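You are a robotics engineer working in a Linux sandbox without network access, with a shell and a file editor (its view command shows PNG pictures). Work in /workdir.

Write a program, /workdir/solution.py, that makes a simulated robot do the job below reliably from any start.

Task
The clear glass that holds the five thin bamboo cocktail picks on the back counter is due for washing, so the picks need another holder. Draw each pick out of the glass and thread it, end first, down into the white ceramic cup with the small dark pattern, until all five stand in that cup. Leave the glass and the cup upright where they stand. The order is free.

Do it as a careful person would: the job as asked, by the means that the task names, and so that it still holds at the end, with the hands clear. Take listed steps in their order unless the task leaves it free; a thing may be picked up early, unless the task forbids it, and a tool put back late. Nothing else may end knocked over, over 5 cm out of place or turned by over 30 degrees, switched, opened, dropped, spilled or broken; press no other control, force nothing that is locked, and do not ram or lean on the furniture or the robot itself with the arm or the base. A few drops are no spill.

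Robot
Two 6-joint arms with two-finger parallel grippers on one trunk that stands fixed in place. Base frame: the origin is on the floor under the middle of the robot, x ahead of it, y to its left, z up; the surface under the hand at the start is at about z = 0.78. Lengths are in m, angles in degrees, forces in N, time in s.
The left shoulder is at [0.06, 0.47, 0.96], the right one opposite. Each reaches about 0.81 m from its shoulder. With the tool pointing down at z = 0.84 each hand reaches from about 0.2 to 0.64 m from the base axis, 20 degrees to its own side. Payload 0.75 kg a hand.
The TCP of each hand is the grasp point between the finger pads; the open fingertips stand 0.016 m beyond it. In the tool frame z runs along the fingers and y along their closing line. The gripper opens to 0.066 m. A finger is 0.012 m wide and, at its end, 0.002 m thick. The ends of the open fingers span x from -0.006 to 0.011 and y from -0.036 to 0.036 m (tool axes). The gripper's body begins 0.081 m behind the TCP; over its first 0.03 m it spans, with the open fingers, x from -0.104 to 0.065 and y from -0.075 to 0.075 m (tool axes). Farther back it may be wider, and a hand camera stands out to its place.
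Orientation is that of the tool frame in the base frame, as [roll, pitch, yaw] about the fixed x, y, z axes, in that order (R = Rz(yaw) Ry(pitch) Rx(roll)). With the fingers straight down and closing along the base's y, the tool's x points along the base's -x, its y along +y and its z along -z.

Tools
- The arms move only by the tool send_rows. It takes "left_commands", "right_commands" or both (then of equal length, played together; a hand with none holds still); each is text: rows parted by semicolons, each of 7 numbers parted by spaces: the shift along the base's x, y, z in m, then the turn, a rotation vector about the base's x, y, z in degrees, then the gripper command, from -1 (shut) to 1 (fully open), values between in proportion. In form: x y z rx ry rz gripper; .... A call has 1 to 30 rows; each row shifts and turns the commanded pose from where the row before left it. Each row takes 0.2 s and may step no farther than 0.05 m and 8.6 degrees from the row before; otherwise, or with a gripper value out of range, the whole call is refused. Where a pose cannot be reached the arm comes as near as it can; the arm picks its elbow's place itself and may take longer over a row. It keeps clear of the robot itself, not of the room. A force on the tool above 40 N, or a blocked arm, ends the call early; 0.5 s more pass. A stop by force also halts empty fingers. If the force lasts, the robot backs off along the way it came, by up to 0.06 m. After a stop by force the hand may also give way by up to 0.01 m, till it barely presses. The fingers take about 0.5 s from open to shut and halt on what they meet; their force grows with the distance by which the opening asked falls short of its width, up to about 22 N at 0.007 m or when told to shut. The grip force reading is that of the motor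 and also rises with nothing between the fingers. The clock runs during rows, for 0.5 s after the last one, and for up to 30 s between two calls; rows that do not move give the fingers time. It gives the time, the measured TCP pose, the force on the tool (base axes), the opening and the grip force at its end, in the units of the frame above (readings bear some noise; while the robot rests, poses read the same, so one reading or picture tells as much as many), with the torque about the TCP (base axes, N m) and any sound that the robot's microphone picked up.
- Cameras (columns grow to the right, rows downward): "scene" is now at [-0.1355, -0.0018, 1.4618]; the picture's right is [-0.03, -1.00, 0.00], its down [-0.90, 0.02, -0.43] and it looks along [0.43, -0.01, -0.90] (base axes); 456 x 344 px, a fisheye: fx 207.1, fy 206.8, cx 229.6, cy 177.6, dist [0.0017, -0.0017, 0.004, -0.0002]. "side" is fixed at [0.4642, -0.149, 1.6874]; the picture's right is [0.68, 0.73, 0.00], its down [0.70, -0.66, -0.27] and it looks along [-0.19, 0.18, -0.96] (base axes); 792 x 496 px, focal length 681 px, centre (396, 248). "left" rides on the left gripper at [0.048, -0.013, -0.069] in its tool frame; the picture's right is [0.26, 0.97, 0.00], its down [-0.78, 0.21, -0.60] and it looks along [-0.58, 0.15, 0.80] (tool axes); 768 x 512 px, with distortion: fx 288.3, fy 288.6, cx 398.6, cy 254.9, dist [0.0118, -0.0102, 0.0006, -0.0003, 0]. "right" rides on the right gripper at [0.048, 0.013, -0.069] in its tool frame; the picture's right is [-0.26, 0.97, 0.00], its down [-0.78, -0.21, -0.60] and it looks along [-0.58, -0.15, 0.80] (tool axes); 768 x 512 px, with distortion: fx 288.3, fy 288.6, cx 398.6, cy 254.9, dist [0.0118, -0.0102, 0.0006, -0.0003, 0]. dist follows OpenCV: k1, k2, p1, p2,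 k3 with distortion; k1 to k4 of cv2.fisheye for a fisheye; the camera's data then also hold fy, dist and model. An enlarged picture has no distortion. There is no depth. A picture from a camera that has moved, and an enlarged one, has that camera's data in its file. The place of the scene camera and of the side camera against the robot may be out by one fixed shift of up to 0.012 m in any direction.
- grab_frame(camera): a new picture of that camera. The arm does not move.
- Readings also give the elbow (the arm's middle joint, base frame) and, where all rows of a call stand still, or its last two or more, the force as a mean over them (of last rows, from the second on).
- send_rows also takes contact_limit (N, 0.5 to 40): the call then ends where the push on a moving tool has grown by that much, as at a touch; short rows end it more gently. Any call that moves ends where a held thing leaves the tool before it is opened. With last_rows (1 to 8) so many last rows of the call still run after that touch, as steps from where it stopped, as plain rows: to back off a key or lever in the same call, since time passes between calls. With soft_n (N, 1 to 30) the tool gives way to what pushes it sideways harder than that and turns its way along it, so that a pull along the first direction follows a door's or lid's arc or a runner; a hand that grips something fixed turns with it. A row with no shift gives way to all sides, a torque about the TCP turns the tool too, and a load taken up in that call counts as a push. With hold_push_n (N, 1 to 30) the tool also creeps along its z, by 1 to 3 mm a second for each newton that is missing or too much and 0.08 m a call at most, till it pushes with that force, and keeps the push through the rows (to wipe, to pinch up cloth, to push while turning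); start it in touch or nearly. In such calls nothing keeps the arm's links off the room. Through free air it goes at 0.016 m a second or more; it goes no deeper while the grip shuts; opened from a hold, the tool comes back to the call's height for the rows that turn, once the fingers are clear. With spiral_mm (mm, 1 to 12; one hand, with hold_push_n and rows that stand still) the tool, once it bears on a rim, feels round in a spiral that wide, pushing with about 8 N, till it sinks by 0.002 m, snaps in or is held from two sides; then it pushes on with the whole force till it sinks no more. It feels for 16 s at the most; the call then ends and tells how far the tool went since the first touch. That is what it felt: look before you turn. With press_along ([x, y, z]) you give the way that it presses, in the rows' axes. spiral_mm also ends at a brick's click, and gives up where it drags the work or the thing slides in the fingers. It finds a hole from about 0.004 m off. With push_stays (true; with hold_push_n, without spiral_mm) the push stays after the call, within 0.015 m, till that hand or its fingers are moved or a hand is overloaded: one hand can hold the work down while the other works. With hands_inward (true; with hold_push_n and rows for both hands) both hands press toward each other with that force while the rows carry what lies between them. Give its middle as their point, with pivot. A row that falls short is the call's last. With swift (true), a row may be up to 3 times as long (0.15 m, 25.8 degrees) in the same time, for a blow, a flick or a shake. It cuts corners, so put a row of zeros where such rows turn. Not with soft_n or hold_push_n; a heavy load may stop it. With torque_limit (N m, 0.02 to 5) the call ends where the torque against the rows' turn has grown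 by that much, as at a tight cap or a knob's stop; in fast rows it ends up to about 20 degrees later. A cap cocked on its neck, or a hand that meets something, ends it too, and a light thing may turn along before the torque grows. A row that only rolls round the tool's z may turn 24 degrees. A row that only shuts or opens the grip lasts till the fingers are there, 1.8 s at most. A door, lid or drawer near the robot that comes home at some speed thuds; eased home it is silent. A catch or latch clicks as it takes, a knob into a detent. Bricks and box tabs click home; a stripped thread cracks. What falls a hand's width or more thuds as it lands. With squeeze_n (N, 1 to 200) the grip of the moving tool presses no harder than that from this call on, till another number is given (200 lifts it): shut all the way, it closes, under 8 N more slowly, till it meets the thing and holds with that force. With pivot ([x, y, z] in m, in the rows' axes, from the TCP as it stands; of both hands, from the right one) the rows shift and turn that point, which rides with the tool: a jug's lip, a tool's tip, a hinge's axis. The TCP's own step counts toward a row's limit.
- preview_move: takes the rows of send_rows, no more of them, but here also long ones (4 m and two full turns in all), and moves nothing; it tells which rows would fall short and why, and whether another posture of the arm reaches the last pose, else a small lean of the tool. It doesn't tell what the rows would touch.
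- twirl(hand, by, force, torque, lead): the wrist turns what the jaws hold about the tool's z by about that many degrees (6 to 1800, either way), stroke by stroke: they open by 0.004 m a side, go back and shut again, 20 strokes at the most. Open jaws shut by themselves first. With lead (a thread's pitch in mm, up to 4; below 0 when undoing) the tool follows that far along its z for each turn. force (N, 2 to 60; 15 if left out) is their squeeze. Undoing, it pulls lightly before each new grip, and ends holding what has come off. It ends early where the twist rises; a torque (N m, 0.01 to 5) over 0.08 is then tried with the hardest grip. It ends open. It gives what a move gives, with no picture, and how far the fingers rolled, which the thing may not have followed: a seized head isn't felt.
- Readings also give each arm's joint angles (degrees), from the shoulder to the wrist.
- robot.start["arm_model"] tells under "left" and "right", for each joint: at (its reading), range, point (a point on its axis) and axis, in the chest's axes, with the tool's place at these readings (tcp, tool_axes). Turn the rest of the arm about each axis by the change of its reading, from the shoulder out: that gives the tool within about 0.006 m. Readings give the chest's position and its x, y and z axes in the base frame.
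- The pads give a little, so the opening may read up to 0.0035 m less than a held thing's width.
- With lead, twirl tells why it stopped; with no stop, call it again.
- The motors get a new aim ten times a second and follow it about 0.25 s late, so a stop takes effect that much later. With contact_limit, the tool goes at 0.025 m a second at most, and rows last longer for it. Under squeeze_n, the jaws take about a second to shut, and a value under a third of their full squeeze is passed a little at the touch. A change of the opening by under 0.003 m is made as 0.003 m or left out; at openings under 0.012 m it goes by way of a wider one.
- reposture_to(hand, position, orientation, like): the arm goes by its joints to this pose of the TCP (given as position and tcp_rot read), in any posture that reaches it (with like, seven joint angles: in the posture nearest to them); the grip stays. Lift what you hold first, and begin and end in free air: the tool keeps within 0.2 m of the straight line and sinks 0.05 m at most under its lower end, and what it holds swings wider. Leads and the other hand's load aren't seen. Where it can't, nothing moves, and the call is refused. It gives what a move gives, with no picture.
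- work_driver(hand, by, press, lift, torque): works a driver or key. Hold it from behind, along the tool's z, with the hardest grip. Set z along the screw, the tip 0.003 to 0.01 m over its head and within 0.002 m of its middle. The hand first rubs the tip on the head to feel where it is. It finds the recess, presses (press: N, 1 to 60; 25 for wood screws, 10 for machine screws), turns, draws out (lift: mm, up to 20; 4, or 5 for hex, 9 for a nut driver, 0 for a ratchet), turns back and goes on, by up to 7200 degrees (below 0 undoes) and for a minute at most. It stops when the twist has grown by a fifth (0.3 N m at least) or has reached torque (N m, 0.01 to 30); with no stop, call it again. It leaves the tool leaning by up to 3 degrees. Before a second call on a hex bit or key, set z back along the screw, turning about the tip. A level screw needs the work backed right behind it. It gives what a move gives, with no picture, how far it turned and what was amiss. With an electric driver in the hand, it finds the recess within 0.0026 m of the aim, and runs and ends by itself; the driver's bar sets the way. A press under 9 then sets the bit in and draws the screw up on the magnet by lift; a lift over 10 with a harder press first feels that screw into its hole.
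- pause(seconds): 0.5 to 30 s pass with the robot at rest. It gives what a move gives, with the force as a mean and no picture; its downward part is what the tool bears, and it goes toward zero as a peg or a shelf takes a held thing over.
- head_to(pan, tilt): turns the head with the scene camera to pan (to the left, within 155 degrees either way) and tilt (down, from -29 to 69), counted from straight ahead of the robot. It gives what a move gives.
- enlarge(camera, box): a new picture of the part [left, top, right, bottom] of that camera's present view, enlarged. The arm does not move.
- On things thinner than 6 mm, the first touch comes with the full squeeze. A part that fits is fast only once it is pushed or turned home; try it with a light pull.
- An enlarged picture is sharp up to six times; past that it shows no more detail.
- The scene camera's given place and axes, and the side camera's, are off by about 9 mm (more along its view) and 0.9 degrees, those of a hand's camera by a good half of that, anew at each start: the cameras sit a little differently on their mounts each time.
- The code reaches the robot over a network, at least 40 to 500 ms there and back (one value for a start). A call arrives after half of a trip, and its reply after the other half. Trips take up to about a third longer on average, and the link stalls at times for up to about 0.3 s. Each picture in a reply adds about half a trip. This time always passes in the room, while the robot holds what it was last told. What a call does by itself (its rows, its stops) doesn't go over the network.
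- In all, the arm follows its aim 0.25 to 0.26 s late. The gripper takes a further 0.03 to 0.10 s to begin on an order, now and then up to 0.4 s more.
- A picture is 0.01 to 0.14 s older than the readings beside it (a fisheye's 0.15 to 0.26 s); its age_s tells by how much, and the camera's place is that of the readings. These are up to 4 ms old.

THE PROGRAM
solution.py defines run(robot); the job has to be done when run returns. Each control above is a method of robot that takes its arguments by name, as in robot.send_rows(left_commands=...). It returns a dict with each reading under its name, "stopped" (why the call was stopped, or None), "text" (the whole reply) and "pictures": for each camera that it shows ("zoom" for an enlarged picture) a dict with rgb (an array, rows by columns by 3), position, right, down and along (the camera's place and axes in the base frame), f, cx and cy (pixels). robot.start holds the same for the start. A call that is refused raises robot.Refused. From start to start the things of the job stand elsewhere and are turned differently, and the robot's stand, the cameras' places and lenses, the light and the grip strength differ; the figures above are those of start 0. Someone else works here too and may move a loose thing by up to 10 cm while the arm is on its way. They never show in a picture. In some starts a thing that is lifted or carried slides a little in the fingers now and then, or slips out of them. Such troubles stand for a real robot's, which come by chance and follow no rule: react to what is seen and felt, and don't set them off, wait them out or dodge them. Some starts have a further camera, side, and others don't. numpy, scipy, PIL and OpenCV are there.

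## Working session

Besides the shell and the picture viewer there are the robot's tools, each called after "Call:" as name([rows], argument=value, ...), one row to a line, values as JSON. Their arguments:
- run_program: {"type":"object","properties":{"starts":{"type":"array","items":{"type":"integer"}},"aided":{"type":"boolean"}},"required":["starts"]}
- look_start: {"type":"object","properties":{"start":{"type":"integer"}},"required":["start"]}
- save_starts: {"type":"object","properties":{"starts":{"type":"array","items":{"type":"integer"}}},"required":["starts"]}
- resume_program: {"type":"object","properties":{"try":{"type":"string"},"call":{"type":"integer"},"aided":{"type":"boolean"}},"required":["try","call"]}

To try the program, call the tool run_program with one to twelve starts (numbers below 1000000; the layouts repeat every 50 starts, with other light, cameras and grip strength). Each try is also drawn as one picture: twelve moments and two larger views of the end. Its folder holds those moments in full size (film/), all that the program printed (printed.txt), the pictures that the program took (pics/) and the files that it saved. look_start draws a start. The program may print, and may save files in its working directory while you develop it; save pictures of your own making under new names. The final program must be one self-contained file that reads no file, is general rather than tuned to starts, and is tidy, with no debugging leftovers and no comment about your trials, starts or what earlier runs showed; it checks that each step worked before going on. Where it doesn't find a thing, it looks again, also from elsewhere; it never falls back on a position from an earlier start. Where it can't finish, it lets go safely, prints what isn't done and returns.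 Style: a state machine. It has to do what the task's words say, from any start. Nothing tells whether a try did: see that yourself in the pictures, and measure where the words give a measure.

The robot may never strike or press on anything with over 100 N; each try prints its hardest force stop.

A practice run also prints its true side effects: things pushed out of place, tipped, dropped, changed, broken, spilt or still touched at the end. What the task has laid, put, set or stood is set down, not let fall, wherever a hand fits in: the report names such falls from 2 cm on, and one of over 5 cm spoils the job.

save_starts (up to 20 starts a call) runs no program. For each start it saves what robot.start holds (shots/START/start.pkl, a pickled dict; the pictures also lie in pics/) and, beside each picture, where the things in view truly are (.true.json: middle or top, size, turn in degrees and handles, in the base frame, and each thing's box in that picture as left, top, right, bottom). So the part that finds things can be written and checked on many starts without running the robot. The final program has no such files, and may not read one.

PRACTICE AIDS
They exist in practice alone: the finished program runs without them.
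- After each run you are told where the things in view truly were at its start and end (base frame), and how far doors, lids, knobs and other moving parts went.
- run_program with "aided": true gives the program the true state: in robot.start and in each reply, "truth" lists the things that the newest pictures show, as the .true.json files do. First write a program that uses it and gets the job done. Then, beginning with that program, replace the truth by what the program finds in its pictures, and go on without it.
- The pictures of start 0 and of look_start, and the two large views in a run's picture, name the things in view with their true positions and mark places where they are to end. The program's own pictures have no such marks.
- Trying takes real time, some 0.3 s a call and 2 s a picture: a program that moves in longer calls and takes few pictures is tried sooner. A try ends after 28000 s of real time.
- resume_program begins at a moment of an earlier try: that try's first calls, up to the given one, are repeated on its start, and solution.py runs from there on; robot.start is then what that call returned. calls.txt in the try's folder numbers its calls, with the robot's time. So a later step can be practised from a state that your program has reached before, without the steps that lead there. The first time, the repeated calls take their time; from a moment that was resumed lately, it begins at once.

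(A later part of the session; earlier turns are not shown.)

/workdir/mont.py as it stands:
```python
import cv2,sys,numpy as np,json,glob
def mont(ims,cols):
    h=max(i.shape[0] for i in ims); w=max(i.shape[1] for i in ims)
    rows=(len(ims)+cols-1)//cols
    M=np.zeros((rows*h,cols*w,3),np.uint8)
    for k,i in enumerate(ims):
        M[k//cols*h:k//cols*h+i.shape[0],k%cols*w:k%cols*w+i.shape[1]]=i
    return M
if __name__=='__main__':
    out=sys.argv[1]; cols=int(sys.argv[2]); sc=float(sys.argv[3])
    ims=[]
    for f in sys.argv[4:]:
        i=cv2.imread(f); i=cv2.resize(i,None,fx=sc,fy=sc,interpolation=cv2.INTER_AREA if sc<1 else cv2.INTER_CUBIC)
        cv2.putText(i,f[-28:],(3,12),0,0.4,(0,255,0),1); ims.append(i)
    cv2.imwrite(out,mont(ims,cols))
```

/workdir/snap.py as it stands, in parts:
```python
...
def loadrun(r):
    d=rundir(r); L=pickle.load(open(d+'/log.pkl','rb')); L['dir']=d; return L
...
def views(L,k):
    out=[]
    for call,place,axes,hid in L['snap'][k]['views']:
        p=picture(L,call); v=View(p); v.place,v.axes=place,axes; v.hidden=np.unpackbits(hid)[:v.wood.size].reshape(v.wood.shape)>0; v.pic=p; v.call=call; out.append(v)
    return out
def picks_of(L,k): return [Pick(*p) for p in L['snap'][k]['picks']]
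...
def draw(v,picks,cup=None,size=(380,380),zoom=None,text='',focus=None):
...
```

```bash
cd /workdir && ls runs; ls runs/*008*; cat runs/008_start2/log.txt | cut -c1-220
```

```text
003_start0
004_start0
004_start1
005_start0
005_start1
005_start7
005_start8
006_start0
006_start23
007_start1
007_start10
007_start15
007_start2
007_start21
007_start23
007_start25
007_start3
007_start4
007_start5
008_start2
008_start21
runs/008_start2:
calls.txt
film
film.png
log.pkl
log.txt
pics
printed.txt
solution.py

runs/008_start21:
calls.txt
film
film.png
log.pkl
log.txt
pics
printed.txt
solution.py
SET_UP
   #2 t3 left move True [0.32, 0.36, 1.1] lean 12 err [-2.6  0.7  4.4] [-0.7  0.7 -0.1] sag [-0.4 -0.1 -0.5  0.6  0.8 -0.3] w 0.0661
   #3 t6 right move True [0.32, -0.36, 1.1] lean 12 err [ 0.4 -1.4  4.1] [0.6 0.7 0.2] sag [-0.6  0.2 -0.7  0.6  0.7 -0.6] w 0.0661
   #5 t8 left move True [0.27, 0.149, 1.04] lean 18 err [ 2.7 -0.1 -3.2] [ 0.2  0.2 -0.2] sag [-0.7  0.2 -0.5  0.8  0.6 -0.8] w 0.0661
   mount [ 47.  -12.5 -70.1] 0.89
   #6 locate left True [46] off [ 7.9  3.1 12. ] twist [-2.4 -1.4 -2. ]
   #7 t11 left move True [0.339, 0.206, 1.04] lean 18 err [-0.4 -4.9 -1.4] [ 0.1  0.2 -0.2] sag [-0.3  0.7 -0.8  0.7  0.6 -0.5] w 0.0661
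   mount [ 47.  -12.5 -70.1] 0.88
   #8 locate left True [254] off [ 3.   9.2 12.3] twist [-1.4 -3.5 -1.5]
   #9 t14 left move True [0.32, 0.36, 1.1] lean 12 err [-0.7  2.3  4.6] [-0.7 -0.8  0.1] sag [-0.6  0.1 -0.8  0.9  0.6 -0.8] w 0.0661
   #10 t17 right move True [0.36, 0.025, 1.04] lean 18 err [-4.3  3.9 -9.3] [-0.7  1.1  0. ] sag [-0.3  0.9 -0.9  0.9  0.9 -0.3] w 0.0661
   mount [ 54.5  13.3 -76.3] 0.86
   #11 locate right True [298] off [ 2.2 13.5  1.5] twist [-0.4 -1.4  1.4]
   #12 t19 right move True [0.28, 0.065, 1.04] lean 18 err [-2.5 -0.4 -8.1] [-0.4  0.2  0.2] sag [-0.2  0.7  0.1  0.9  0.2 -0.3] w 0.0661
   mount [ 54.5  13.3 -76.6] 0.88
   #13 locate right True [219] off [ 0.3 14.6  1.9] twist [-0.4 -1.5  1.5]
   #14 t24 right move True [0.32, -0.36, 1.1] lean 12 err [-1.7 -4.1  7. ] [ 0.2 -0.7 -0.1] sag [-0.7  0.2 -0.2  1.   0.7 -0.7] w 0.0661
   cpu 3.8
RECOGNISE
  cup [363.8 111.2 885. ] glass [372.6  -7.8 885. ] snap 0
     out  top[397 -28 928] tilt 5 az -54
     out  top[407   0 927] tilt 7 az 13
     out  top[376 -45 927] tilt 8 az -76
     out  top[357  24 927] tilt 7 az 121
     out  top[386  23 927] tilt 7 az 65
   truth [('bambo', [349, 10, 858], 7), ('patte', [352, 103, 832], 0), ('bambo', [371, 10, 858], 7), ('bambo', [385, -7, 858], 7), ('bambo', [380, -29, 858], 7), ('bambo', [360, -39, 858], 8)]
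   cpu 2.2
CHOOSE
  chose left top[357  24 927] tilt 7 az 121 depth 0.014 inhand 17 misalign 0 yaw 5 clear 8.4
   cpu 0.0
APPROACH
   #16 t29 left move True [0.349, 0.034, 1.02] lean 23 err [ -2.5   0.1 -10.1] [ 0.9  0.5 -0.3] sag [-0.5  0.4 -0.3  1.   0.3 -0.9] w 0.0177
   #17 t31 left move True [0.349, 0.034, 0.956] lean 23 err [-4.3  0.9 -3. ] [ 0.4  0.4 -0.2] sag [-0.4  0.4  0.2  1.1  0.3 -0.9] w 0.0177
   #18 locate left True [188] off [ 4.8 -4.7  9.6] twist [-2.6 -3.7 -1.4]
   support [100.   0.] snap 1
   target True top[357  23 927] tilt 6 az 124 miss [ 5.7  9.8 32. ]
   #19 t33 left move True [0.359, 0.02, 0.918] lean 23 err [-1.1  2.2 -4. ] [ 0.3  0.1 -0.4] sag [-0.4  0.3  0.6  1.2 -0.  -1.3] w 0.0177
   #20 locate left True [115] off [ 4.9 -4.8  8.6] twist [-2.6 -3.6 -1.6]
   support [88.  8.] snap 2
   target True top[357  24 927] tilt 7 az 121 miss [-3.9 -0.2 -3.7]
   #21 t35 left move True [0.359, 0.021, 0.918] lean 23 err [-0.4  0.2 -3. ] [0.  0.2 0. ] sag [-0.4  0.5  0.8  1.3 -0.2 -1.3] w 0.0177
   #22 locate left True [122] off [ 5.1 -4.9  8.9] twist [-2.6 -3.7 -1.6]
   support [68. 28.] snap 3
   target False top[357  24 927] tilt 7 az 120 miss [-1.2  0.1 -2.4]
   cpu 1.2
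SURVEY
   #23 t38 left move True [0.347, 0.037, 1.04] lean 23 err [ 1.9 -3.3  3.5] [-0.3 -0.1  0.5] sag [-0.4  0.8 -0.1  1.2  0.2 -0.9] w 0.0136
   #24 t39 left move True [0.288, 0.042, 1.04] lean 18 err [ 2.9 -0.1  1.2] [-0.1 -0.3  0.2] sag [-0.5  0.9 -0.4  1.1  0.2 -0.9] w 0.0658
   #25 locate left True [422] off [ 3.  -5.7 10.3] twist [-2.7 -3.6 -1.1]
   #26 t42 left move True [0.401, 0.125, 1.04] lean 18 err [0.8 1.7 0.8] [ 0.1 -0.1  0. ] sag [-0.6  0.8 -0.4  1.   0.3 -1. ] w 0.0658
   #27 locate left True [470] off [ 9.9  0.6 10.1] twist [-1.6 -4.2 -0.7]
   #28 t45 left move True [0.32, 0.36, 1.1] lean 12 err [-0.8  3.2  3.3] [-0.2 -0.6  0.2] sag [-0.9  0.4 -0.3  1.   0.3 -1.2] w 0.0658
   #29 t48 right move True [0.408, -0.018, 1.04] lean 18 err [-0.7  3.2 -6.4] [-0.1  0.5  0. ] sag [-0.6  0.7 -0.2  1.1  0.5 -0.6] w 0.0661
   #30 locate right True [377] off [10.8  8.3  5.7] twist [-1.3 -1.6  1.6]
   #31 t51 right move True [0.288, 0.053, 1.04] lean 18 err [-1.7  1.7 -1.8] [ 0.1 -0.   0.5] sag [-0.5  0.7 -0.   1.2  0.2 -0.8] w 0.0661
   #32 locate right True [249] off [6.8 9.6 3.8] twist [-1.  -1.8  1.6]
   #33 t54 right move True [0.32, -0.36, 1.1] lean 12 err [-0.5 -1.7  6. ] [ 0.3 -0.7 -0.1] sag [-0.7  0.4 -0.4  1.3  0.5 -0.9] w 0.0661
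   cpu 2.3
RECOGNISE
  cup [363.8 111.2 885. ] glass [372.2  -9.2 885. ] snap 4
     out  top[387  23 927] tilt 7 az 65
     out  top[406   2 927] tilt 7 az 18
     out  top[360 -45 923] tilt 15 az -137
     out  top[408 -31 917] tilt 23 az -44
     out  top[332   7 919] tilt 20 az 140
   truth [('bambo', [375, -17, 853], 24), ('patte', [352, 103, 832], 0), ('bambo', [371, 10, 858], 7), ('bambo', [385, -7, 858], 7), ('bambo', [360, -37, 856], 15), ('bambo', [339, -14, 854], 22)]
   cpu 1.6
CHOOSE
  chose left top[360 -45 923] tilt 15 az -137 depth 0.014 inhand 21 misalign 10 yaw 19 clear 9.7
   cpu 0.0
APPROACH
   #35 t60 left move True [0.345, -0.039, 1.02] lean 26 err [-5.2 -3.4 -3.7] [ 0.2  0.1 -0.2] sag [-0.5  0.6 -0.3  0.9  0.3 -0.9] w 0.0177
   #36 t62 left move True [0.345, -0.039, 0.956] lean 25 err [-4.   1.3 -7.9] [ 0.5  0.3 -0.2] sag [-0.4  0.5  0.7  1.  -0.3 -0.7] w 0.0177
   #37 locate left True [175] off [ 2.  -9.2  8.8] twist [-2.8 -3.1 -2.4]
   support [84.  8.] snap 5
   target True top[360 -44 923] tilt 15 az -136 miss [-2.6 18.6 40.4]
   #38 t64 left move True [0.365, -0.043, 0.915] lean 25 err [-1.3 -0.5  3. ] [-0.5 -0.2 -0.1] sag [-0.3  0.1  1.1  0.9 -0.6 -0.5] w 0.0177
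   #39 locate left True [104] off [ 2.7 -8.9  8.2] twist [-2.8 -3.  -2.7]
   support [ 0. 60.] snap 6
   target False top[359 -44 924] tilt 14 az -139 miss [ 0.6 -0.3  1.8]
   cpu 0.8
SURVEY
   #40 t67 left move True [0.343, -0.038, 1.04] lean 27 err [ 0.3 -1.1 -2.1] [ 0.  -0.   0.1] sag [-0.3  0.3  1.   0.9 -0.7 -0.4] w 0.0139
   #41 t69 left move True [0.267, 0.138, 1.04] lean 18 err [1.4 0.2 4.2] [-0.1 -0.5 -0.2] sag [-0.3  0.2  0.7  0.7 -0.5 -0.6] w 0.0658
   #42 locate left True [270] off [ 4.  -1.9 12.6] twist [-2.5 -3.5 -1.4]
   #43 t71 left move True [0.315, 0.174, 1.04] lean 18 err [-1.9  0.4  2.5] [-0.2  0.4  0.1] sag [-0.3 -0.   0.6  0.9 -0.1 -0.5] w 0.0658
   #44 locate left True [248] off [ 7.8  2.  10.2] twist [-1.9 -4.1 -0.8]
   #45 t74 left move True [0.32, 0.36, 1.1] lean 12 err [2.2 0.3 8.3] [-0.3 -0.8  0.2] sag [-0.4 -0.1 -0.2  0.8  0.2 -0.4] w 0.0658
   #46 t77 right move True [0.328, -0.076, 1.04] lean 18 err [-2.2  2.6 -4.9] [-0.7  0.5  0.1] sag [-0.4  0.8 -0.5  1.2  0.6 -0.7] w 0.0661
   #47 locate right True [346] off [9.4 5.9 6.1] twist [-1.1 -1.6  1.8]
   #48 t79 right move True [0.276, -0.046, 1.04] lean 18 err [-1.1 -2.9 -3.9] [-0.2 -0.1  0.1] sag [-0.4  0.6  0.2  1.1  0.2 -0.7] w 0.0661
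   #49 locate right True [347] off [7.4 7.  5.4] twist [-1.  -1.7  1.8]
   #50 t83 right move True [0.32, -0.36, 1.1] lean 12 err [-0.3  0.2  8.4] [ 0.3 -1.  -0.1] sag [-0.3  0.2 -0.4  1.   0.5 -0.5] w 0.0661
   cpu 2.3
RECOGNISE
  cup [363.8 111.2 885. ] glass [375.9  -5.8 885. ] snap 7
     out  top[407   4 927] tilt 6 az 28
     out  top[409 -30 917] tilt 23 az -41
     out  top[385 -48 920] tilt 19 az -83
     out  top[394  20 927] tilt 6 az 43
     out  top[332   4 919] tilt 20 az 141
   truth [('bambo', [376, -18, 853], 24), ('patte', [352, 103, 832], 0), ('bambo', [375, 8, 858], 8), ('bambo', [386, -6, 858], 8), ('bambo', [369, -30, 855], 20), ('bambo', [340, -16, 854], 22)]
   cpu 1.7
CHOOSE
  chose left top[332   4 919] tilt 20 az 141 depth 0.014 inhand 9 misalign 10 yaw 22 clear 10.1
   cpu 0.0
APPROACH
   #52 t88 left move True [0.322, 0.017, 1.02] lean 28 err [-2.6 -1.7 -8. ] [ 0.9  0.8 -0.5] sag [-0.3  0.5 -0.3  1.1  0.4 -0.7] w 0.018
   #53 t90 left move True [0.322, 0.017, 0.956] lean 28 err [-1.6  2.7 -3.5] [ 0.7  0.7 -0.5] sag [-0.4  0.5 -0.1  1.6  0.7 -1.4] w 0.018
   #54 locate left True [142] off [ 2.3 -5.1 10.1] twist [-2.9 -3.3 -1.8]
   support [96.  0.] snap 8
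   target True top[332   4 919] tilt 20 az 143 miss [ 2.4 10.3 47. ]
   #55 t92 left move True [0.336, -0.001, 0.912] lean 28 err [-2.   0.7  0.1] [-0.1  0.3 -0.3] sag [-0.4  0.4  0.2  1.9  0.6 -1.7] w 0.018
   #56 locate left True [94] off [ 2.3 -6.2  9.1] twist [-3.  -3.2 -2.1]
   support [96.  4.] snap 9
   target True top[332   4 919] tilt 20 az 143 miss [-0.   2.4 -0.4]
   #57 t94 left move True [0.337, -0.001, 0.912] lean 28 err [ 0.5 -0.2 -0.8] [-0.1 -0.  -0.2] sag [-0.5  0.4  0.2  2.   0.4 -1.9] w 0.018
   #58 locate left True [97] off [ 1.8 -6.2  9.4] twist [-3.  -3.2 -2.2]
   support [96.  4.] snap 10
   target True top[332   4 919] tilt 20 az 142 miss [-0.   0.3 -0.6]
   cpu 1.2
CLOSE
   #59 grip 0.0 -> 0.0017 31.5
   #60 t99 left move True [0.314, 0.017, 1.069] lean 28 err [ 2.6 -2.8 -0.7] [ 0.2 -0.3  0.6] sag [-0.4  0.9 -0.5  1.6  0.7 -1.5] w 0.0017
   cpu 0.0
CARRY
   goal top[377  85 931] tilt 8 az -66 foot [ 5.2 -8. ] lean 4 clear 19.4
   #61 t102 left move True [0.381, 0.073, 1.076] lean 7 err [1.6 0.9 1.7] [-0.1 -1.   1.4] sag [-0.3  0.6 -0.1  1.1  0.3 -0.7] w 0.0017
   #62 locate left True [252] off [ 8.8 -2.8 10.1] twist [-2.2 -4.  -0.9]
   held [-2.9  0.9  0.5] [ 0.6  0.5 -0.1] snap 11
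   cpu 0.7
THREAD
   goal top[377  85 931] tilt 8 az -66 foot [ 5.2 -8. ] lean 3 clear 19.5
   #64 t106 left move True [0.379, 0.084, 0.92] lean 3 err [0.3 2.7 0.5] [ 0.1 -0.5 -0.1] sag [-0.3  0.3  0.4  0.8 -0.1 -0.7] w 0.0017
   #65 locate left False [34, 35] off [ 8.8 -2.8 10.1] twist [-2.2 -4.  -0.9]
   release top[377  88 931] tilt 8 az -69 foot [  6.5  -5.1 792.4]
   #67 grip 0.014 -> 0.0139 0.1
   cpu 0.5
SURVEY
   #68 t111 left move True [0.376, 0.086, 1.04] lean 3 err [-0.6 -0.1 -0.5] [-0.1 -0.1  0.2] sag [-0.3  0.1  0.8  0.8 -0.3 -0.6] w 0.0139
   #69 t113 left move True [0.286, 0.09, 1.04] lean 18 err [-0.2  0.8  0.7] [0.2 0.4 0.1] sag [-0.4  0.1  0.6  0.9 -0.  -0.6] w 0.0658
   #70 locate left True [363] off [ 3.7 -3.8 11.3] twist [-2.7 -3.7 -1.2]
   #71 t115 left move True [0.358, 0.144, 1.04] lean 18 err [ 2.6 -2.2  1.4] [0.2 0.1 0.1] sag [-0.4  0.6 -0.2  0.9  0.4 -0.5] w 0.0658
   #72 locate left True [413] off [ 8.7  0.9 10.1] twist [-1.8 -4.1 -0.7]
   #73 t118 left move True [0.32, 0.36, 1.1] lean 12 err [-2.7  1.1  3.5] [-0.3 -0.7  0.1] sag [-0.3 -0.  -0.   0.9  0.4 -0.5] w 0.0658
   #74 t121 right move True [0.368, -0.039, 1.04] lean 18 err [ 2.  -0.6 -8.2] [-0.7  0.8  0.1] sag [-0.5  0.8 -0.5  1.2  0.7 -0.8] w 0.0661
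   #75 locate right True [340] off [10.5  7.1  5.4] twist [-1.2 -1.6  1.7]
   #76 t124 right move True [0.29, 0.007, 1.04] lean 18 err [-0.7  0.9 -6.2] [0.1 0.  0.3] sag [-0.4  0.8  0.2  1.3 -0.  -0.9] w 0.0661
   #77 locate right True [296] off [7.  8.3 4.5] twist [-1.  -1.7  1.8]
   #78 t127 right move True [0.32, -0.36, 1.1] lean 12 err [-2.  -7.   8.8] [ 0.3 -1.  -0.6] sag [-1.2  0.1 -0.1  1.3  0.4 -1.3] w 0.0661
   cpu 2.6
RECOGNISE
  cup [365.  111.2 885. ] glass [376.1  -4.8 885. ] snap 12
     out  top[410 -31 916] tilt 24 az -41
     out  top[394  20 927] tilt 8 az 44
     out  top[383 -47 920] tilt 20 az -86
     CUP  top[384  75 923] tilt 16 az -63
     out  top[407   4 927] tilt 8 az 28
   truth [('bambo', [376, -18, 853], 24), ('patte', [352, 103, 832], 0), ('bambo', [375, 8, 858], 8), ('bambo', [386, -6, 858], 8), ('bambo', [369, -30, 855], 20), ('bambo', [363, 83, 855], 16)]
   cpu 2.1
CHOOSE
  chose left top[383 -47 920] tilt 20 az -86 depth 0.014 inhand 37 misalign 10 yaw 18 clear 9.3
   cpu 0.0
APPROACH
   #80 t133 left move True [0.364, -0.038, 1.02] lean 27 err [-3.  -4.  -4.7] [-0.1 -0.  -0.3] sag [-0.1  0.2  0.1  0.8  0.  -0.3] w 0.0177
   #81 t135 left move True [0.364, -0.038, 0.956] lean 25 err [-0.4  1.1 -6.5] [ 0.6  0.2 -0.1] sag [-0.1  0.4  0.6  0.8 -0.2 -0.3] w 0.0177
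   #82 locate left True [202] off [ 3.2 -8.9  9.3] twist [-2.8 -3.2 -2.3]
   support [100.   0.] snap 13
   target True top[386 -48 919] tilt 20 az -81 miss [-1.5 14.6 44.7]
   #83 t137 left move True [0.387, -0.045, 0.912] lean 25 err [ 0.4  0.5 -1. ] [-0.3 -0.1 -0.4] sag [-0.1  0.1  1.2  0.8 -0.8 -0.5] w 0.0177
   #84 locate left True [99] off [ 3.9 -8.9  8.5] twist [-2.7 -3.3 -2.5]
   support [84.  0.] snap 14
   target True top[387 -48 919] tilt 20 az -81 miss [-0.8 -0.7 -1.7]
   cpu 0.9
CLOSE
   #85 grip 0.0 -> 0.0017 32.0
   #86 t143 left move True [0.379, -0.051, 1.075] lean 36 err [ 3.4 -1.5 -6.3] [0.  0.2 0.3] sag [-0.3  0.6  0.9  0.9 -1.  -0.3] w 0.0017
   cpu 0.0
CARRY
   goal top[387 125 931] tilt 6 az 25 foot [9.1 8.1] lean 39 clear 14.3
   #87 t145 left move True [0.403, 0.129, 1.076] lean 39 err [-2.7  1.   2.9] [ 0.1  0.3 -0.5] sag [-0.3  0.5  0.8  1.  -0.4 -0.5] w 0.0017
   #88 locate left True [359] off [ -8.5 -12.9  13.3] twist [-1.  -4.4  0.3]
   held [-18.2   0.6 -34.1] [-19.8   1.2 -32.8] snap 15
   goal top[377 120 931] tilt 6 az -9 foot [-2.6 10.7] lean 34 clear 6.5
   #90 t149 left move True [0.396, 0.113, 1.038] lean 34 err [ 1.5 -0.1  3.5] [-0.3 -0.6 -0.2] sag [-0.4  0.3  0.7  1.  -0.6 -0.7] w 0.0017
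   #91 locate left True [499] off [ 5.9 -1.7 14.3] twist [-1.7 -4.2 -1.7]
   held [ 4.6  2.2 23.6] [ 9.3  0.4 19.9] snap 16
   goal top[380 117 932] tilt 3 az -11 foot [6.5 7.2] lean 34 clear 12.5
   #93 t151 left move True [0.388, 0.113, 1.06] lean 34 err [ 0.2 -0.5  2.5] [-0.2 -0.2  0. ] sag [-0.4  0.3  0.5  0.9 -0.5 -0.6] w 0.0017
   #94 locate left True [504] off [ 4.4 -2.8 14.8] twist [-1.9 -4.2 -1.9]
   held [-5.4 -1.5 -2.2] [ 3.  -2.1 -8.1] snap 17
   cpu 2.5
THREAD
   goal top[358 120 932] tilt 2 az -65 foot [-9.6 14. ] lean 31 clear 13.3
   #96 t156 left move True [0.363, 0.117, 0.901] lean 31 err [ 2.4 -3.8 16.6] [-1.5 -1.6 -0.8] sag [-0.3 -0.8  0.3  1.  -0.6 -1.1] w 0.0017
   #97 locate left True [91] off [ 1.5 -3.8 10.2] twist [-2.6 -3.3 -2.7]
   #99 t161 left move True [0.365, 0.112, 1.055] lean 31 err [ 0.3 -0.8 -8. ] [1.  0.9 0.3] sag [-0.3 -0.1  0.1  1.  -0.3 -1. ] w 0.0017
   cpu 0.5
CARRY
   goal top[233 192 932] tilt 2 az -65 foot [-9.6 14. ] lean 31 clear 15.0
   #100 t163 left move True [0.24, 0.182, 1.055] lean 31 err [-1.4  2.5  0.5] [0.2 0.2 0.3] sag [-0.3 -0.3  0.2  1.   0.1 -0.8] w 0.0017
   #101 locate left True [244] off [ 0.1 -0.6 14.5] twist [-2.8 -3.5 -1.8]
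   held [ 2.  -0.7 -3. ] [-8.   2.1  4.2] snap 18
   goal top[370 119 931] tilt 5 az -30 foot [-6. 14.] lean 33 clear 12.3
   #103 t167 left move True [0.379, 0.112, 1.054] lean 33 err [ 0.9  1.2 -5.1] [0.6 0.5 0.3] sag [-0.4 -0.   0.2  0.9  0.2 -0.7] w 0.0017
< truncated lines 246-818 >
...7 -9.4] lean 30 clear 22.5
   #396 t657 left move True [0.191, 0.185, 1.087] lean 30 err [1.4 3.1 2.2] [-0.5 -0.2  0.3] sag [-0.9 -0.2 -0.   1.4  0.3 -1.5] w 0.0061
   #397 locate left True [211] off [-2.5 -0.9 15.2] twist [-3.3 -3.2 -1.5]
   held [-2.2 -0.1 -1.1] [-4.2  0.7 -0.2] snap 74
   goal top[340  92 931] tilt 8 az 165 foot [-8.7 -9.4] lean 32 clear 21.1
   #399 t661 left move True [0.315, 0.101, 1.084] lean 32 err [-3.  -1.8 -3. ] [ 0.3  0.  -0.4] sag [-0.6 -0.1  0.2  1.3  0.2 -1.4] w 0.0061
   #400 locate left True [437] off [ 3.1 -2.4 14.7] twist [-2.5 -3.8 -1.4]
   held [ 2.6  0.1 -0.2] [ 0.7 -0.2  0.7] snap 75
   cpu 3.5
THREAD
   goal top[213 178 931] tilt 8 az 165 foot [-8.7 -9.4] lean 32 clear 22.1
   #402 t667 left move True [0.209, 0.183, 0.931] lean 32 err [-3.5  4.8 -0. ] [ 0.4  0.5 -0.4] sag [-0.7 -0.7  0.6  2.1  0.6 -2.3] w 0.0061
   #403 locate left False [17, 18] off [ 3.1 -2.4 14.7] twist [-2.5 -3.8 -1.4]
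   #405 t672 left move True [0.189, 0.188, 1.085] lean 32 err [ 4.1 -0.3  7.3] [-1.  -0.7  0.5] sag [-1.  -1.   0.2  1.9  0.6 -2.2] w 0.0061
   cpu 0.8
CARRY
   goal top[340  92 931] tilt 8 az 165 foot [-8.7 -9.4] lean 33 clear 21.3
   #406 t675 left move True [0.316, 0.101, 1.085] lean 33 err [ 0.2 -4.2 -6.8] [0.6 0.4 0.2] sag [-0.7 -0.3  0.   1.6  0.5 -1.8] w 0.0061
   #407 locate left True [439] off [ 3.2 -2.4 14.6] twist [-2.5 -3.9 -1.4]
   held [ -0.7  -0.9 -12. ] [-5.3  0.1 -9.6] snap 76
   goal top[213 178 931] tilt 8 az 165 foot [-8.7 -9.4] lean 34 clear 13.7
   #409 t678 left move True [0.19, 0.188, 1.074] lean 34 err [0.9 2.6 3.2] [-0.6 -0.2  0.2] sag [-0.9 -0.8  0.1  1.7  0.5 -1.9] w 0.0061
   #410 locate left True [177] off [-3.  -1.2 15.7] twist [-3.2 -3.2 -1.7]
   held [-0.7  0.7  9.5] [2.6 0.3 7.8] snap 77
   goal top[340  92 931] tilt 8 az 165 foot [-8.7 -9.4] lean 33 clear 19.2
   #412 t682 left move True [0.315, 0.102, 1.082] lean 33 err [-0.  -4.9 -5.9] [ 0.5  0.1 -0. ] sag [-0.6 -0.1 -0.1  1.4  0.3 -1.5] w 0.0061
   #413 locate left True [428] off [ 3.  -2.3 15. ] twist [-2.5 -3.8 -1.6]
   held [ 2.3 -0.3 -1.1] [ 5.1 -1.  -2.5] snap 78
   goal top[213 178 931] tilt 8 az 165 foot [-8.7 -9.4] lean 32 clear 19.8
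   #415 t686 left move True [0.191, 0.185, 1.083] lean 32 err [2.1 3.7 3.4] [-0.5 -0.1  0.2] sag [-1.1 -0.6  0.   1.7  0.4 -1.9] w 0.0061
   #416 locate left True [206] off [-2.4 -0.6 15. ] twist [-3.2 -3.2 -1.5]
   held [-2.5  0.4  7. ] [-1.   0.8  6.3] snap 79
   cpu 3.4
THREAD
   goal top[340  92 931] tilt 8 az 165 foot [-8.7 -9.4] lean 32 clear 24.1
   #418 t692 left move True [0.336, 0.096, 0.934] lean 32 err [-6.7  0.5 -8.4] [ 0.8  0.8 -0.3] sag [-0.8 -0.4  0.5  1.8  0.3 -1.8] w 0.0061
   #419 locate left True [86] off [ 1.8 -4.3 10.2] twist [-2.6 -3.4 -2.2]
   #421 t697 left move True [0.315, 0.101, 1.088] lean 32 err [ 4.  -2.7 -1.6] [-0.2 -0.3  0.2] sag [-0.9  0.1  0.2  1.6 -0.  -1.8] w 0.0061
   cpu 0.5
CARRY
   goal top[213 178 931] tilt 8 az 165 foot [-8.7 -9.4] lean 31 clear 24.8
   #422 t699 left move True [0.188, 0.188, 1.088] lean 31 err [1.9 2.7 4. ] [-0.3 -0.4  0.4] sag [-1.1 -0.3  0.1  1.4  0.2 -1.7] w 0.0061
   #423 locate left True [207] off [-3.1 -1.1 15.2] twist [-3.3 -3.1 -1.5]
   held [0.9 0.3 0.7] [ 0.7 -0.3  0.7] snap 80
   goal top[340  92 931] tilt 8 az 165 foot [-8.7 -9.4] lean 32 clear 24.9
   #425 t703 left move True [0.316, 0.101, 1.089] lean 32 err [-2.  -4.  -4.7] [ 0.6  0.4 -0.1] sag [-0.7  0.2 -0.1  1.3  0.3 -1.4] w 0.0061
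   #426 locate left True [445] off [ 3.7 -2.3 14.6] twist [-2.5 -3.8 -1.5]
   held [ 1.9 -0.6 -5.3] [ 0.6 -0.4 -4.7] snap 81
   goal top[213 178 931] tilt 8 az 165 foot [-8.7 -9.4] lean 32 clear 20.5
   #428 t707 left move True [0.191, 0.185, 1.085] lean 32 err [3.  3.5 4.8] [-0.6  0.   0.2] sag [-1.4 -0.2 -0.2  1.7  0.5 -2.1] w 0.0061
   #429 locate left True [213] off [-2.  -0.3 15.3] twist [-3.2 -3.2 -1.4]
   held [-1.8 -0.9 -6.1] [-3.8  0.6 -5.1] snap 82
   goal top[340  92 931] tilt 8 az 165 foot [-8.7 -9.4] lean 33 clear 17.5
   #431 t710 left move True [0.318, 0.099, 1.078] lean 33 err [-2.1 -3.6 -3.8] [ 0.2 -0.  -0.3] sag [-1.1  0.1 -0.1  1.6  0.3 -1.9] w 0.0061
   #432 locate left True [424] off [ 2.8 -2.6 14.8] twist [-2.5 -3.8 -1.6]
   held [ 1.3  1.4 10.6] [ 5.  -0.4  8.8] snap 83
   cpu 3.6
THREAD
   goal top[213 178 931] tilt 8 az 165 foot [-8.7 -9.4] lean 31 clear 24.6
   #434 t717 left move True [0.211, 0.181, 0.935] lean 31 err [-3.1  5.   1.4] [ 0.5  0.3 -0.7] sag [-1.2 -0.6  0.2  2.3  0.9 -2.9] w 0.0061
   #435 locate left False [18, 17] off [ 2.8 -2.6 14.8] twist [-2.5 -3.8 -1.6]
   release top[210 183 932] tilt 8 az 168 foot [-140.1   82.7  793.2]
   #437 grip 0.014 -> 0.0142 0.1
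   cpu 0.8
SURVEY
   #438 t722 left move True [0.193, 0.206, 1.04] lean 30 err [ 3.  -1.6  6.2] [-0.8 -0.7  0.3] sag [-1.3 -0.8 -0.3  2.   0.9 -2.8] w 0.0142
   #439 t724 left move True [0.284, 0.131, 1.04] lean 18 err [-2.1 -3.  -5.6] [ 0.4 -0.7  1. ] sag [-0.6 -0.5  0.1  1.2  0.3 -1.7] w 0.0661
   #440 locate left True [259] off [ 4.4 -2.4 11.4] twist [-2.6 -3.5 -1.5]
   #441 t727 left move True [0.353, 0.189, 1.04] lean 18 err [ 0.9  0.5 -3.9] [0.5 0.8 0.7] sag [-0.7 -0.1 -0.   1.2  0.5 -1.4] w 0.0661
   #442 locate left True [276] off [9.4 3.5 9.7] twist [-1.6 -4.2 -0.9]
   #443 t730 left move True [0.32, 0.36, 1.1] lean 12 err [1.7 2.4 3. ] [ 0.  -0.3  0.7] sag [-0.9 -0.1 -0.3  1.   0.7 -1.2] w 0.0661
   #444 t732 right move True [0.371, 0.007, 1.04] lean 18 err [-7.4  0.6 -1.2] [-0.6  0.5  0.1] sag [-0.6  0.2  0.5  1.2  0.2 -0.7] w 0.0661
   #445 locate right True [340] off [9.7 8.2 5.5] twist [-1.1 -1.7  1.5]
   #446 t735 right move True [0.292, 0.05, 1.04] lean 18 err [-4.6  2.3 -2.9] [0.1 0.2 0.3] sag [-0.3  0.2  0.9  1.3 -0.1 -0.5] w 0.0661
   #447 locate right True [197] off [7.1 8.8 4.2] twist [-1.  -1.8  1.7]
   #448 t739 right move True [0.32, -0.36, 1.1] lean 12 err [ 3.7 -3.7  8.8] [ 0.2 -0.6  0. ] sag [-1.   0.4 -0.2  1.3  0.5 -1.1] w 0.0661
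   cpu 2.5
RECOGNISE
  cup [367.5  96.2 885. ] glass [371.3 100.6 885. ] snap 84
     CUP  top[410  82 916] tilt 24 az -31
     CUP  top[414  98 905] tilt 33 az -9
     CUP  top[411  77 905] tilt 33 az -21
   truth [('bambo', [362, 94, 846], 34), ('patte', [355, 89, 832], 0), ('bambo', [113, 263, 3], 90), ('bambo', [190, 108, 47], 90), ('bambo', [373, 88, 852], 24), ('bambo', [363, 85, 847], 33)]
   cpu 2.2
SURVEY
   #450 t744 left move True [0.29, 0.084, 1.04] lean 18 err [-0.3 -2.2 -3.8] [0.3 0.1 0.1] sag [-0.8  0.3 -0.4  0.9  0.6 -1. ] w 0.0661
   #451 locate left True [385] off [ 3.5 -4.6 10.3] twist [-2.7 -3.7 -1.1]
   #452 t747 left move True [0.398, 0.174, 1.04] lean 18 err [-0.5 -0.3 -3. ] [ 0.2  0.5 -0.1] sag [-0.8  0.5 -0.4  1.1  0.7 -1.1] w 0.0661
   #453 locate left True [381] off [10.8  3.2 10.2] twist [-1.3 -4.4 -0.7]
   #454 t750 left move True [0.32, 0.36, 1.1] lean 12 err [-0.8  1.5  5.6] [-0.4 -0.9  0.4] sag [-0.9  0.  -0.6  1.1  0.8 -1. ] w 0.0661
   #455 t753 right move True [0.412, 0.03, 1.04] lean 23 err [-4.5  1.3 -5.3] [-0.8  0.4  0.1] sag [-0.7  0.4  0.2  1.2  0.5 -0.9] w 0.0661
   #456 locate right True [357] off [10.6  8.8  4.9] twist [-1.2 -1.7  1.5]
   #457 t756 right move True [0.289, 0.097, 1.04] lean 23 err [-3.4  1.3 -2.1] [0.5 0.2 0.4] sag [-0.5  0.1  1.2  1.4 -0.3 -1. ] w 0.0661
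   #458 locate right True [189] off [8.2 9.6 0. ] twist [-0.9 -2.1  1.6]
   #459 t760 right move True [0.32, -0.36, 1.1] lean 12 err [-0.6 -5.2  7.9] [ 0.  -0.8 -0.3] sag [-1.1 -0.4  0.7  1.3  0.2 -1.3] w 0.0661
   cpu 2.7
RECOGNISE
  cup [367.5  96.2 885. ] glass [371.3 100.6 885. ] snap 85
     CUP  top[410  83 915] tilt 25 az -27
     CUP  top[415  98 906] tilt 32 az -8
     CUP  top[411  77 907] tilt 32 az -22
   truth [('bambo', [362, 94, 846], 34), ('patte', [355, 89, 832], 0), ('bambo', [113, 263, 3], 90), ('bambo', [190, 108, 47], 90), ('bambo', [373, 88, 852], 24), ('bambo', [363, 85, 847], 33)]
   cpu 1.6
SURVEY
   #461 t764 left move True [0.263, 0.179, 1.04] lean 18 err [-2.8 -1.7  0.1] [ 0.3 -0.2 -0.1] sag [-0.4  0.  -0.6  0.7  0.8 -0.5] w 0.0661
   #462 locate left True [158] off [ 3.9 -0.7 12.1] twist [-2.6 -3.6 -1.3]
   #463 t766 left move True [0.309, 0.218, 1.04] lean 18 err [-2.5  1.4  1.3] [0.2 0.5 0. ] sag [-0.4 -0.1 -0.6  0.8  1.3 -0.5] w 0.0661
   #464 locate left True [152] off [ 8.5  4.4 10.8] twist [-1.7 -4.1 -0.9]
   #465 t769 left move True [0.32, 0.36, 1.1] lean 12 err [2.2 0.9 4.4] [-0.5 -0.7 -0.1] sag [-0.7 -0.2 -1.   1.   1.3 -0.8] w 0.0661
   #466 t772 right move True [0.334, -0.03, 1.04] lean 18 err [-3.7  5.2 -6.2] [-0.8  0.5 -0.2] sag [-0.6  0.3  0.3  1.1  0.4 -0.7] w 0.0661
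   #467 locate right True [300] off [9.1 6.8 5.7] twist [-1.1 -1.6  1.9]
   #468 t774 right move True [0.281, -0.001, 1.04] lean 18 err [-1.2  2.2 -5.9] [-0.3  0.3  0.3] sag [-0.5  0.6  0.4  1.2  0.1 -0.8] w 0.0661
   #469 locate right True [264] off [7.2 8.2 5.2] twist [-1.  -1.7  1.8]
   #470 t778 right move True [0.32, -0.36, 1.1] lean 12 err [-1.  -4.3  5.8] [ 0.1 -0.4 -0.2] sag [-1.   0.2  0.1  1.2  0.6 -1.2] w 0.0661
   cpu 2.6
RECOGNISE
  cup [367.5  96.2 885. ] glass [368.7  97.3 885. ] snap 86
     CUP  top[410  82 920] tilt 20 az -32
     CUP  top[414  98 905] tilt 33 az -9
     CUP  top[366 103 920] tilt 20 az 136
     out  top[349 132 897] tilt 39 az 120
     CUP  top[412  74 913] tilt 27 az -45
   truth [('bambo', [362, 94, 846], 34), ('patte', [355, 89, 832], 0), ('bambo', [113, 263, 3], 90), ('bambo', [190, 108, 47], 90), ('bambo', [373, 88, 852], 24), ('bambo', [363, 85, 847], 33)]
   cpu 2.4
CHOOSE
  chose left top[349 132 897] tilt 39 az 120 depth 0.009 inhand 25 misalign 60 yaw 12 clear -2.2
   cpu 0.0
APPROACH
   #472 t784 left move True [0.29, 0.238, 1.02] lean 64 err [ -5.2   4.7 -10.2] [ 1.3  2.1 -0.2] sag [-1.2 -0.3 -0.5 -0.1  2.1  0.2] w 0.0177
   #473 t786 left move True [0.29, 0.238, 0.956] lean 64 err [-5.3  6.5 -8.6] [ 2.1  1.9 -0.2] sag [-1.7 -0.6 -0.2 -1.1  1.6  1.2] w 0.0177
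   #474 locate left False [0, 0] off [ 8.5  4.4 10.8] twist [-1.7 -4.1 -0.9]
   support [0. 0.] snap 87
   target False top[351 132 892] tilt 42 az 120 miss [-14.5   5.  144.9]
   cpu 0.5
SURVEY
   #475 t789 left move True [0.264, 0.283, 1.04] lean 61 err [ 2.8 -2.   6.4] [-0.8 -0.5 -1.2] sag [-2.4 -0.1 -0.9 -0.1  2.6  0.2] w 0.0658
   #476 t791 left move True [0.282, 0.13, 1.04] lean 18 err [-10.3 -12.3  -4.8] [-1.3 -0.1 -2.9] sag [-1.4  0.  -0.3  0.5  1.6 -0.6] w 0.0658
   #477 locate left True [315] off [ 3.3 -3.4 11.1] twist [-2.7 -3.7 -1.2]
   #478 t794 left move True [0.352, 0.187, 1.04] lean 18 err [-0.9 -3.8 -1.5] [-0.5 -0.  -1. ] sag [-1.3  0.1 -0.2  0.9  1.2 -1.1] w 0.0658
   #479 locate left True [303] off [9.2 3.  9.9] twist [-1.6 -4.2 -0.8]
   #480 t797 left move True [0.32, 0.36, 1.1] lean 12 err [0.6 0.4 2.7] [-0.6 -0.9 -0.1] sag [-1.4 -0.2 -0.2  1.1  0.9 -1.3] w 0.0658
   #481 t800 right move True [0.369, 0.005, 1.04] lean 18 err [-4.2  4.1 -7.8] [-0.6  0.4 -0. ] sag [-0.6  0.6  0.2  1.1  0.4 -0.8] w 0.0661
   #482 locate right True [328] off [9.8 8.6 4.9] twist [-1.2 -1.7  1.6]
   #483 t802 right move True [0.29, 0.048, 1.04] lean 18 err [-0.7  3.2 -4.6] [0.2 0.1 0.3] sag [-0.5  0.9  0.4  1.2 -0.1 -0.8] w 0.0661
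   #484 locate right True [197] off [6.7 8.7 5. ] twist [-0.8 -1.8  1.7]
   #485 t806 right move True [0.32, -0.36, 1.1] lean 12 err [-2.4 -8.6 10.7] [ 0.2 -0.9 -0.4] sag [-1.4  0.1 -0.1  1.3  0.7 -1.5] w 0.0661
   cpu 2.9
RECOGNISE
  cup [367.5  96.2 885. ] glass [368.7  97.3 885. ] snap 88
     CUP  top[411  80 915] tilt 25 az -32
     CUP  top[414  98 905] tilt 34 az -9
     CUP  top[411  77 906] tilt 32 az -20
   truth [('bambo', [362, 94, 846], 34), ('patte', [355, 89, 832], 0), ('bambo', [113, 263, 3], 90), ('bambo', [190, 108, 47], 90), ('bambo', [373, 88, 852], 24), ('bambo', [363, 85, 847], 33)]
   cpu 2.4
SURVEY
   #487 t812 left move True [0.289, 0.083, 1.04] lean 18 err [-3.6 -3.7 -3.9] [ 0.2 -0.2 -0.3] sag [-0.9 -0.  -0.   0.9  0.6 -1. ] w 0.0658
   #488 locate left True [382] off [ 3.2 -4.9 10.5] twist [-2.8 -3.7 -1.1]
   #489 t814 left move True [0.397, 0.172, 1.04] lean 18 err [-0.9 -3.  -1.4] [ 0.1  0.5 -0.1] sag [-0.8  0.3 -0.4  1.   0.8 -0.9] w 0.0658
   #490 locate left True [389] off [10.6  2.7 10.3] twist [-1.4 -4.4 -0.8]
   #491 t817 left move True [0.32, 0.36, 1.1] lean 12 err [1.8 2.5 3.6] [-0.3 -0.9  0. ] sag [-1.1  0.1 -0.5  1.   0.7 -1.3] w 0.0658
   #492 t821 right move True [0.41, 0.028, 1.04] lean 23 err [-6.6  4.9 -8.9] [-1.   0.8  0.1] sag [-0.9  0.7 -0.3  1.2  1.  -1. ] w 0.0661
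   #493 locate right True [350] off [10.8  9.3  5.2] twist [-1.2 -1.8  1.5]
   #494 t823 right move True [0.287, 0.095, 1.04] lean 23 err [-5.1  2.2 -8.2] [-0.1  0.1  0.2] sag [-0.6  0.5  0.7  1.1 -0.  -0.8] w 0.0661
   #495 locate right True [171] off [7.5 9.8 1.6] twist [-1.  -2.   1.7]
   #496 t828 right move True [0.32, -0.36, 1.1] lean 12 err [-0.4 -3.2 10.4] [ 0.5 -1.1 -0.2] sag [-1.   0.1 -0.   1.2  0.5 -1. ] w 0.0661
   cpu 2.9
RECOGNISE
  cup [367.5  96.2 885. ] glass [368.7  97.3 885. ] snap 89
     CUP  top[410  82 915] tilt 25 az -28
     CUP  top[415  98 906] tilt 32 az -8
     CUP  top[408  77 906] tilt 33 az -22
   truth [('bambo', [362, 94, 846], 34), ('patte', [355, 89, 832], 0), ('bambo', [113, 263, 3], 90), ('bambo', [190, 108, 47], 90), ('bambo', [373, 88, 852], 24), ('bambo', [363, 85, 847], 33)]
   cpu 1.9
SURVEY
   #498 t832 left move True [0.262, 0.178, 1.04] lean 18 err [-1.3  2.8 -0.1] [ 0.1 -0.1  0.1] sag [-1.1 -0.3 -0.2  0.9  0.7 -1.2] w 0.0658
   #499 locate left True [150] off [ 3.7 -0.5 12.6] twist [-2.6 -3.6 -1.3]
   #500 t834 left move True [0.308, 0.216, 1.04] lean 18 err [-1.7 -0.8  0.3] [ 0.2  0.5 -0.2] sag [-1.  -0.1 -0.3  1.   1.1 -1.2] w 0.0658
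   #501 locate left True [144] off [8.5 5.2 9.5] twist [-1.9 -4.2 -1. ]
   #502 t837 left move True [0.32, 0.36, 1.1] lean 12 err [ 2.6 -0.   4.2] [-0.4 -0.8  0. ] sag [-1.2 -0.2 -0.8  1.1  1.  -1.3] w 0.0658
   #503 t840 right move True [0.332, -0.032, 1.04] lean 18 err [-6.2  1.8 -7.1] [-0.8  0.5  0.4] sag [-0.6  0.2  0.5  1.2  0.4 -0.9] w 0.0661
   #504 locate right True [300] off [9.  6.8 5.6] twist [-1.1 -1.7  1.7]
   #505 t843 right move True [0.28, -0.003, 1.04] lean 18 err [ 0.9  1.7 -1.6] [0.4 0.  0.2] sag [-0.7  0.3  0.5  1.4  0.  -1.1] w 0.0661
   #506 locate right True [284] off [6.8 8.5 5.4] twist [-1.  -1.8  1.8]
   #507 t846 right move True [0.32, -0.36, 1.1] lean 12 err [ 1.  -3.3  5.2] [ 0.2 -0.9 -0.3] sag [-1.   0.   0.2  1.3  0.1 -1.3] w 0.0661
   cpu 2.9
RECOGNISE
  cup [367.5  96.2 885. ] glass [368.7  97.3 885. ] snap 90
     CUP  top[411  83 916] tilt 23 az -27
     CUP  top[408  78 905] tilt 33 az -19
     CUP  top[414  98 904] tilt 34 az -9
   truth [('bambo', [362, 94, 846], 34), ('patte', [355, 89, 832], 0), ('bambo', [113, 263, 3], 90), ('bambo', [190, 108, 47], 90), ('bambo', [373, 88, 852], 24), ('bambo', [363, 85, 847], 33)]
   cpu 3.3
FINISH
   cpu 0.0
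```

```bash
cd /workdir && grep -n "held" runs/008_start21/log.txt | cut -c1-120 | head -30; python3 - <<'E'
import sys
sys.argv=['x']
from snap import *
L=loadrun('008_start2'); ims=[]
for k in (11,16,17,75):
    for v in views(L,k):
        print(v.call,v.wood.shape,v.focal)
        ims.append(draw(v,picks_of(L,k)[:1],L['snap'][k]['cup'],(390,390),zoom=0.9,text='%d #%d'%(k,v.call)))
cv2.imwrite('v/a.png',mont(ims,4))
E
```

```text
50:   held [-3.4 -1.9 -4.6] [-0.7 -0.1 -6. ] snap 3
103:   held [ 0.6 -1.3 -0.5] [ 0.5  0.6 -0.4] snap 7
156:   held [-0.3 -2.2 -3.7] [-2.1 -0.5 -2.7] snap 11
209:   held [-1.  -1.6 -1.6] [-0.9 -0.3 -1.7] snap 15
265:   held [-1.9 -2.  -2.6] [ 0.3  0.2 -3.8] snap 20
62 (512, 768) [288.3 288.6]
63 (456, 456) [672.3 672.3]
91 (512, 768) [288.3 288.6]
92 (456, 456) [672.3 672.3]
94 (512, 768) [288.3 288.6]
95 (456, 456) [672.3 672.3]
400 (512, 768) [288.3 288.6]
401 (456, 456) [672.3 672.3]
```

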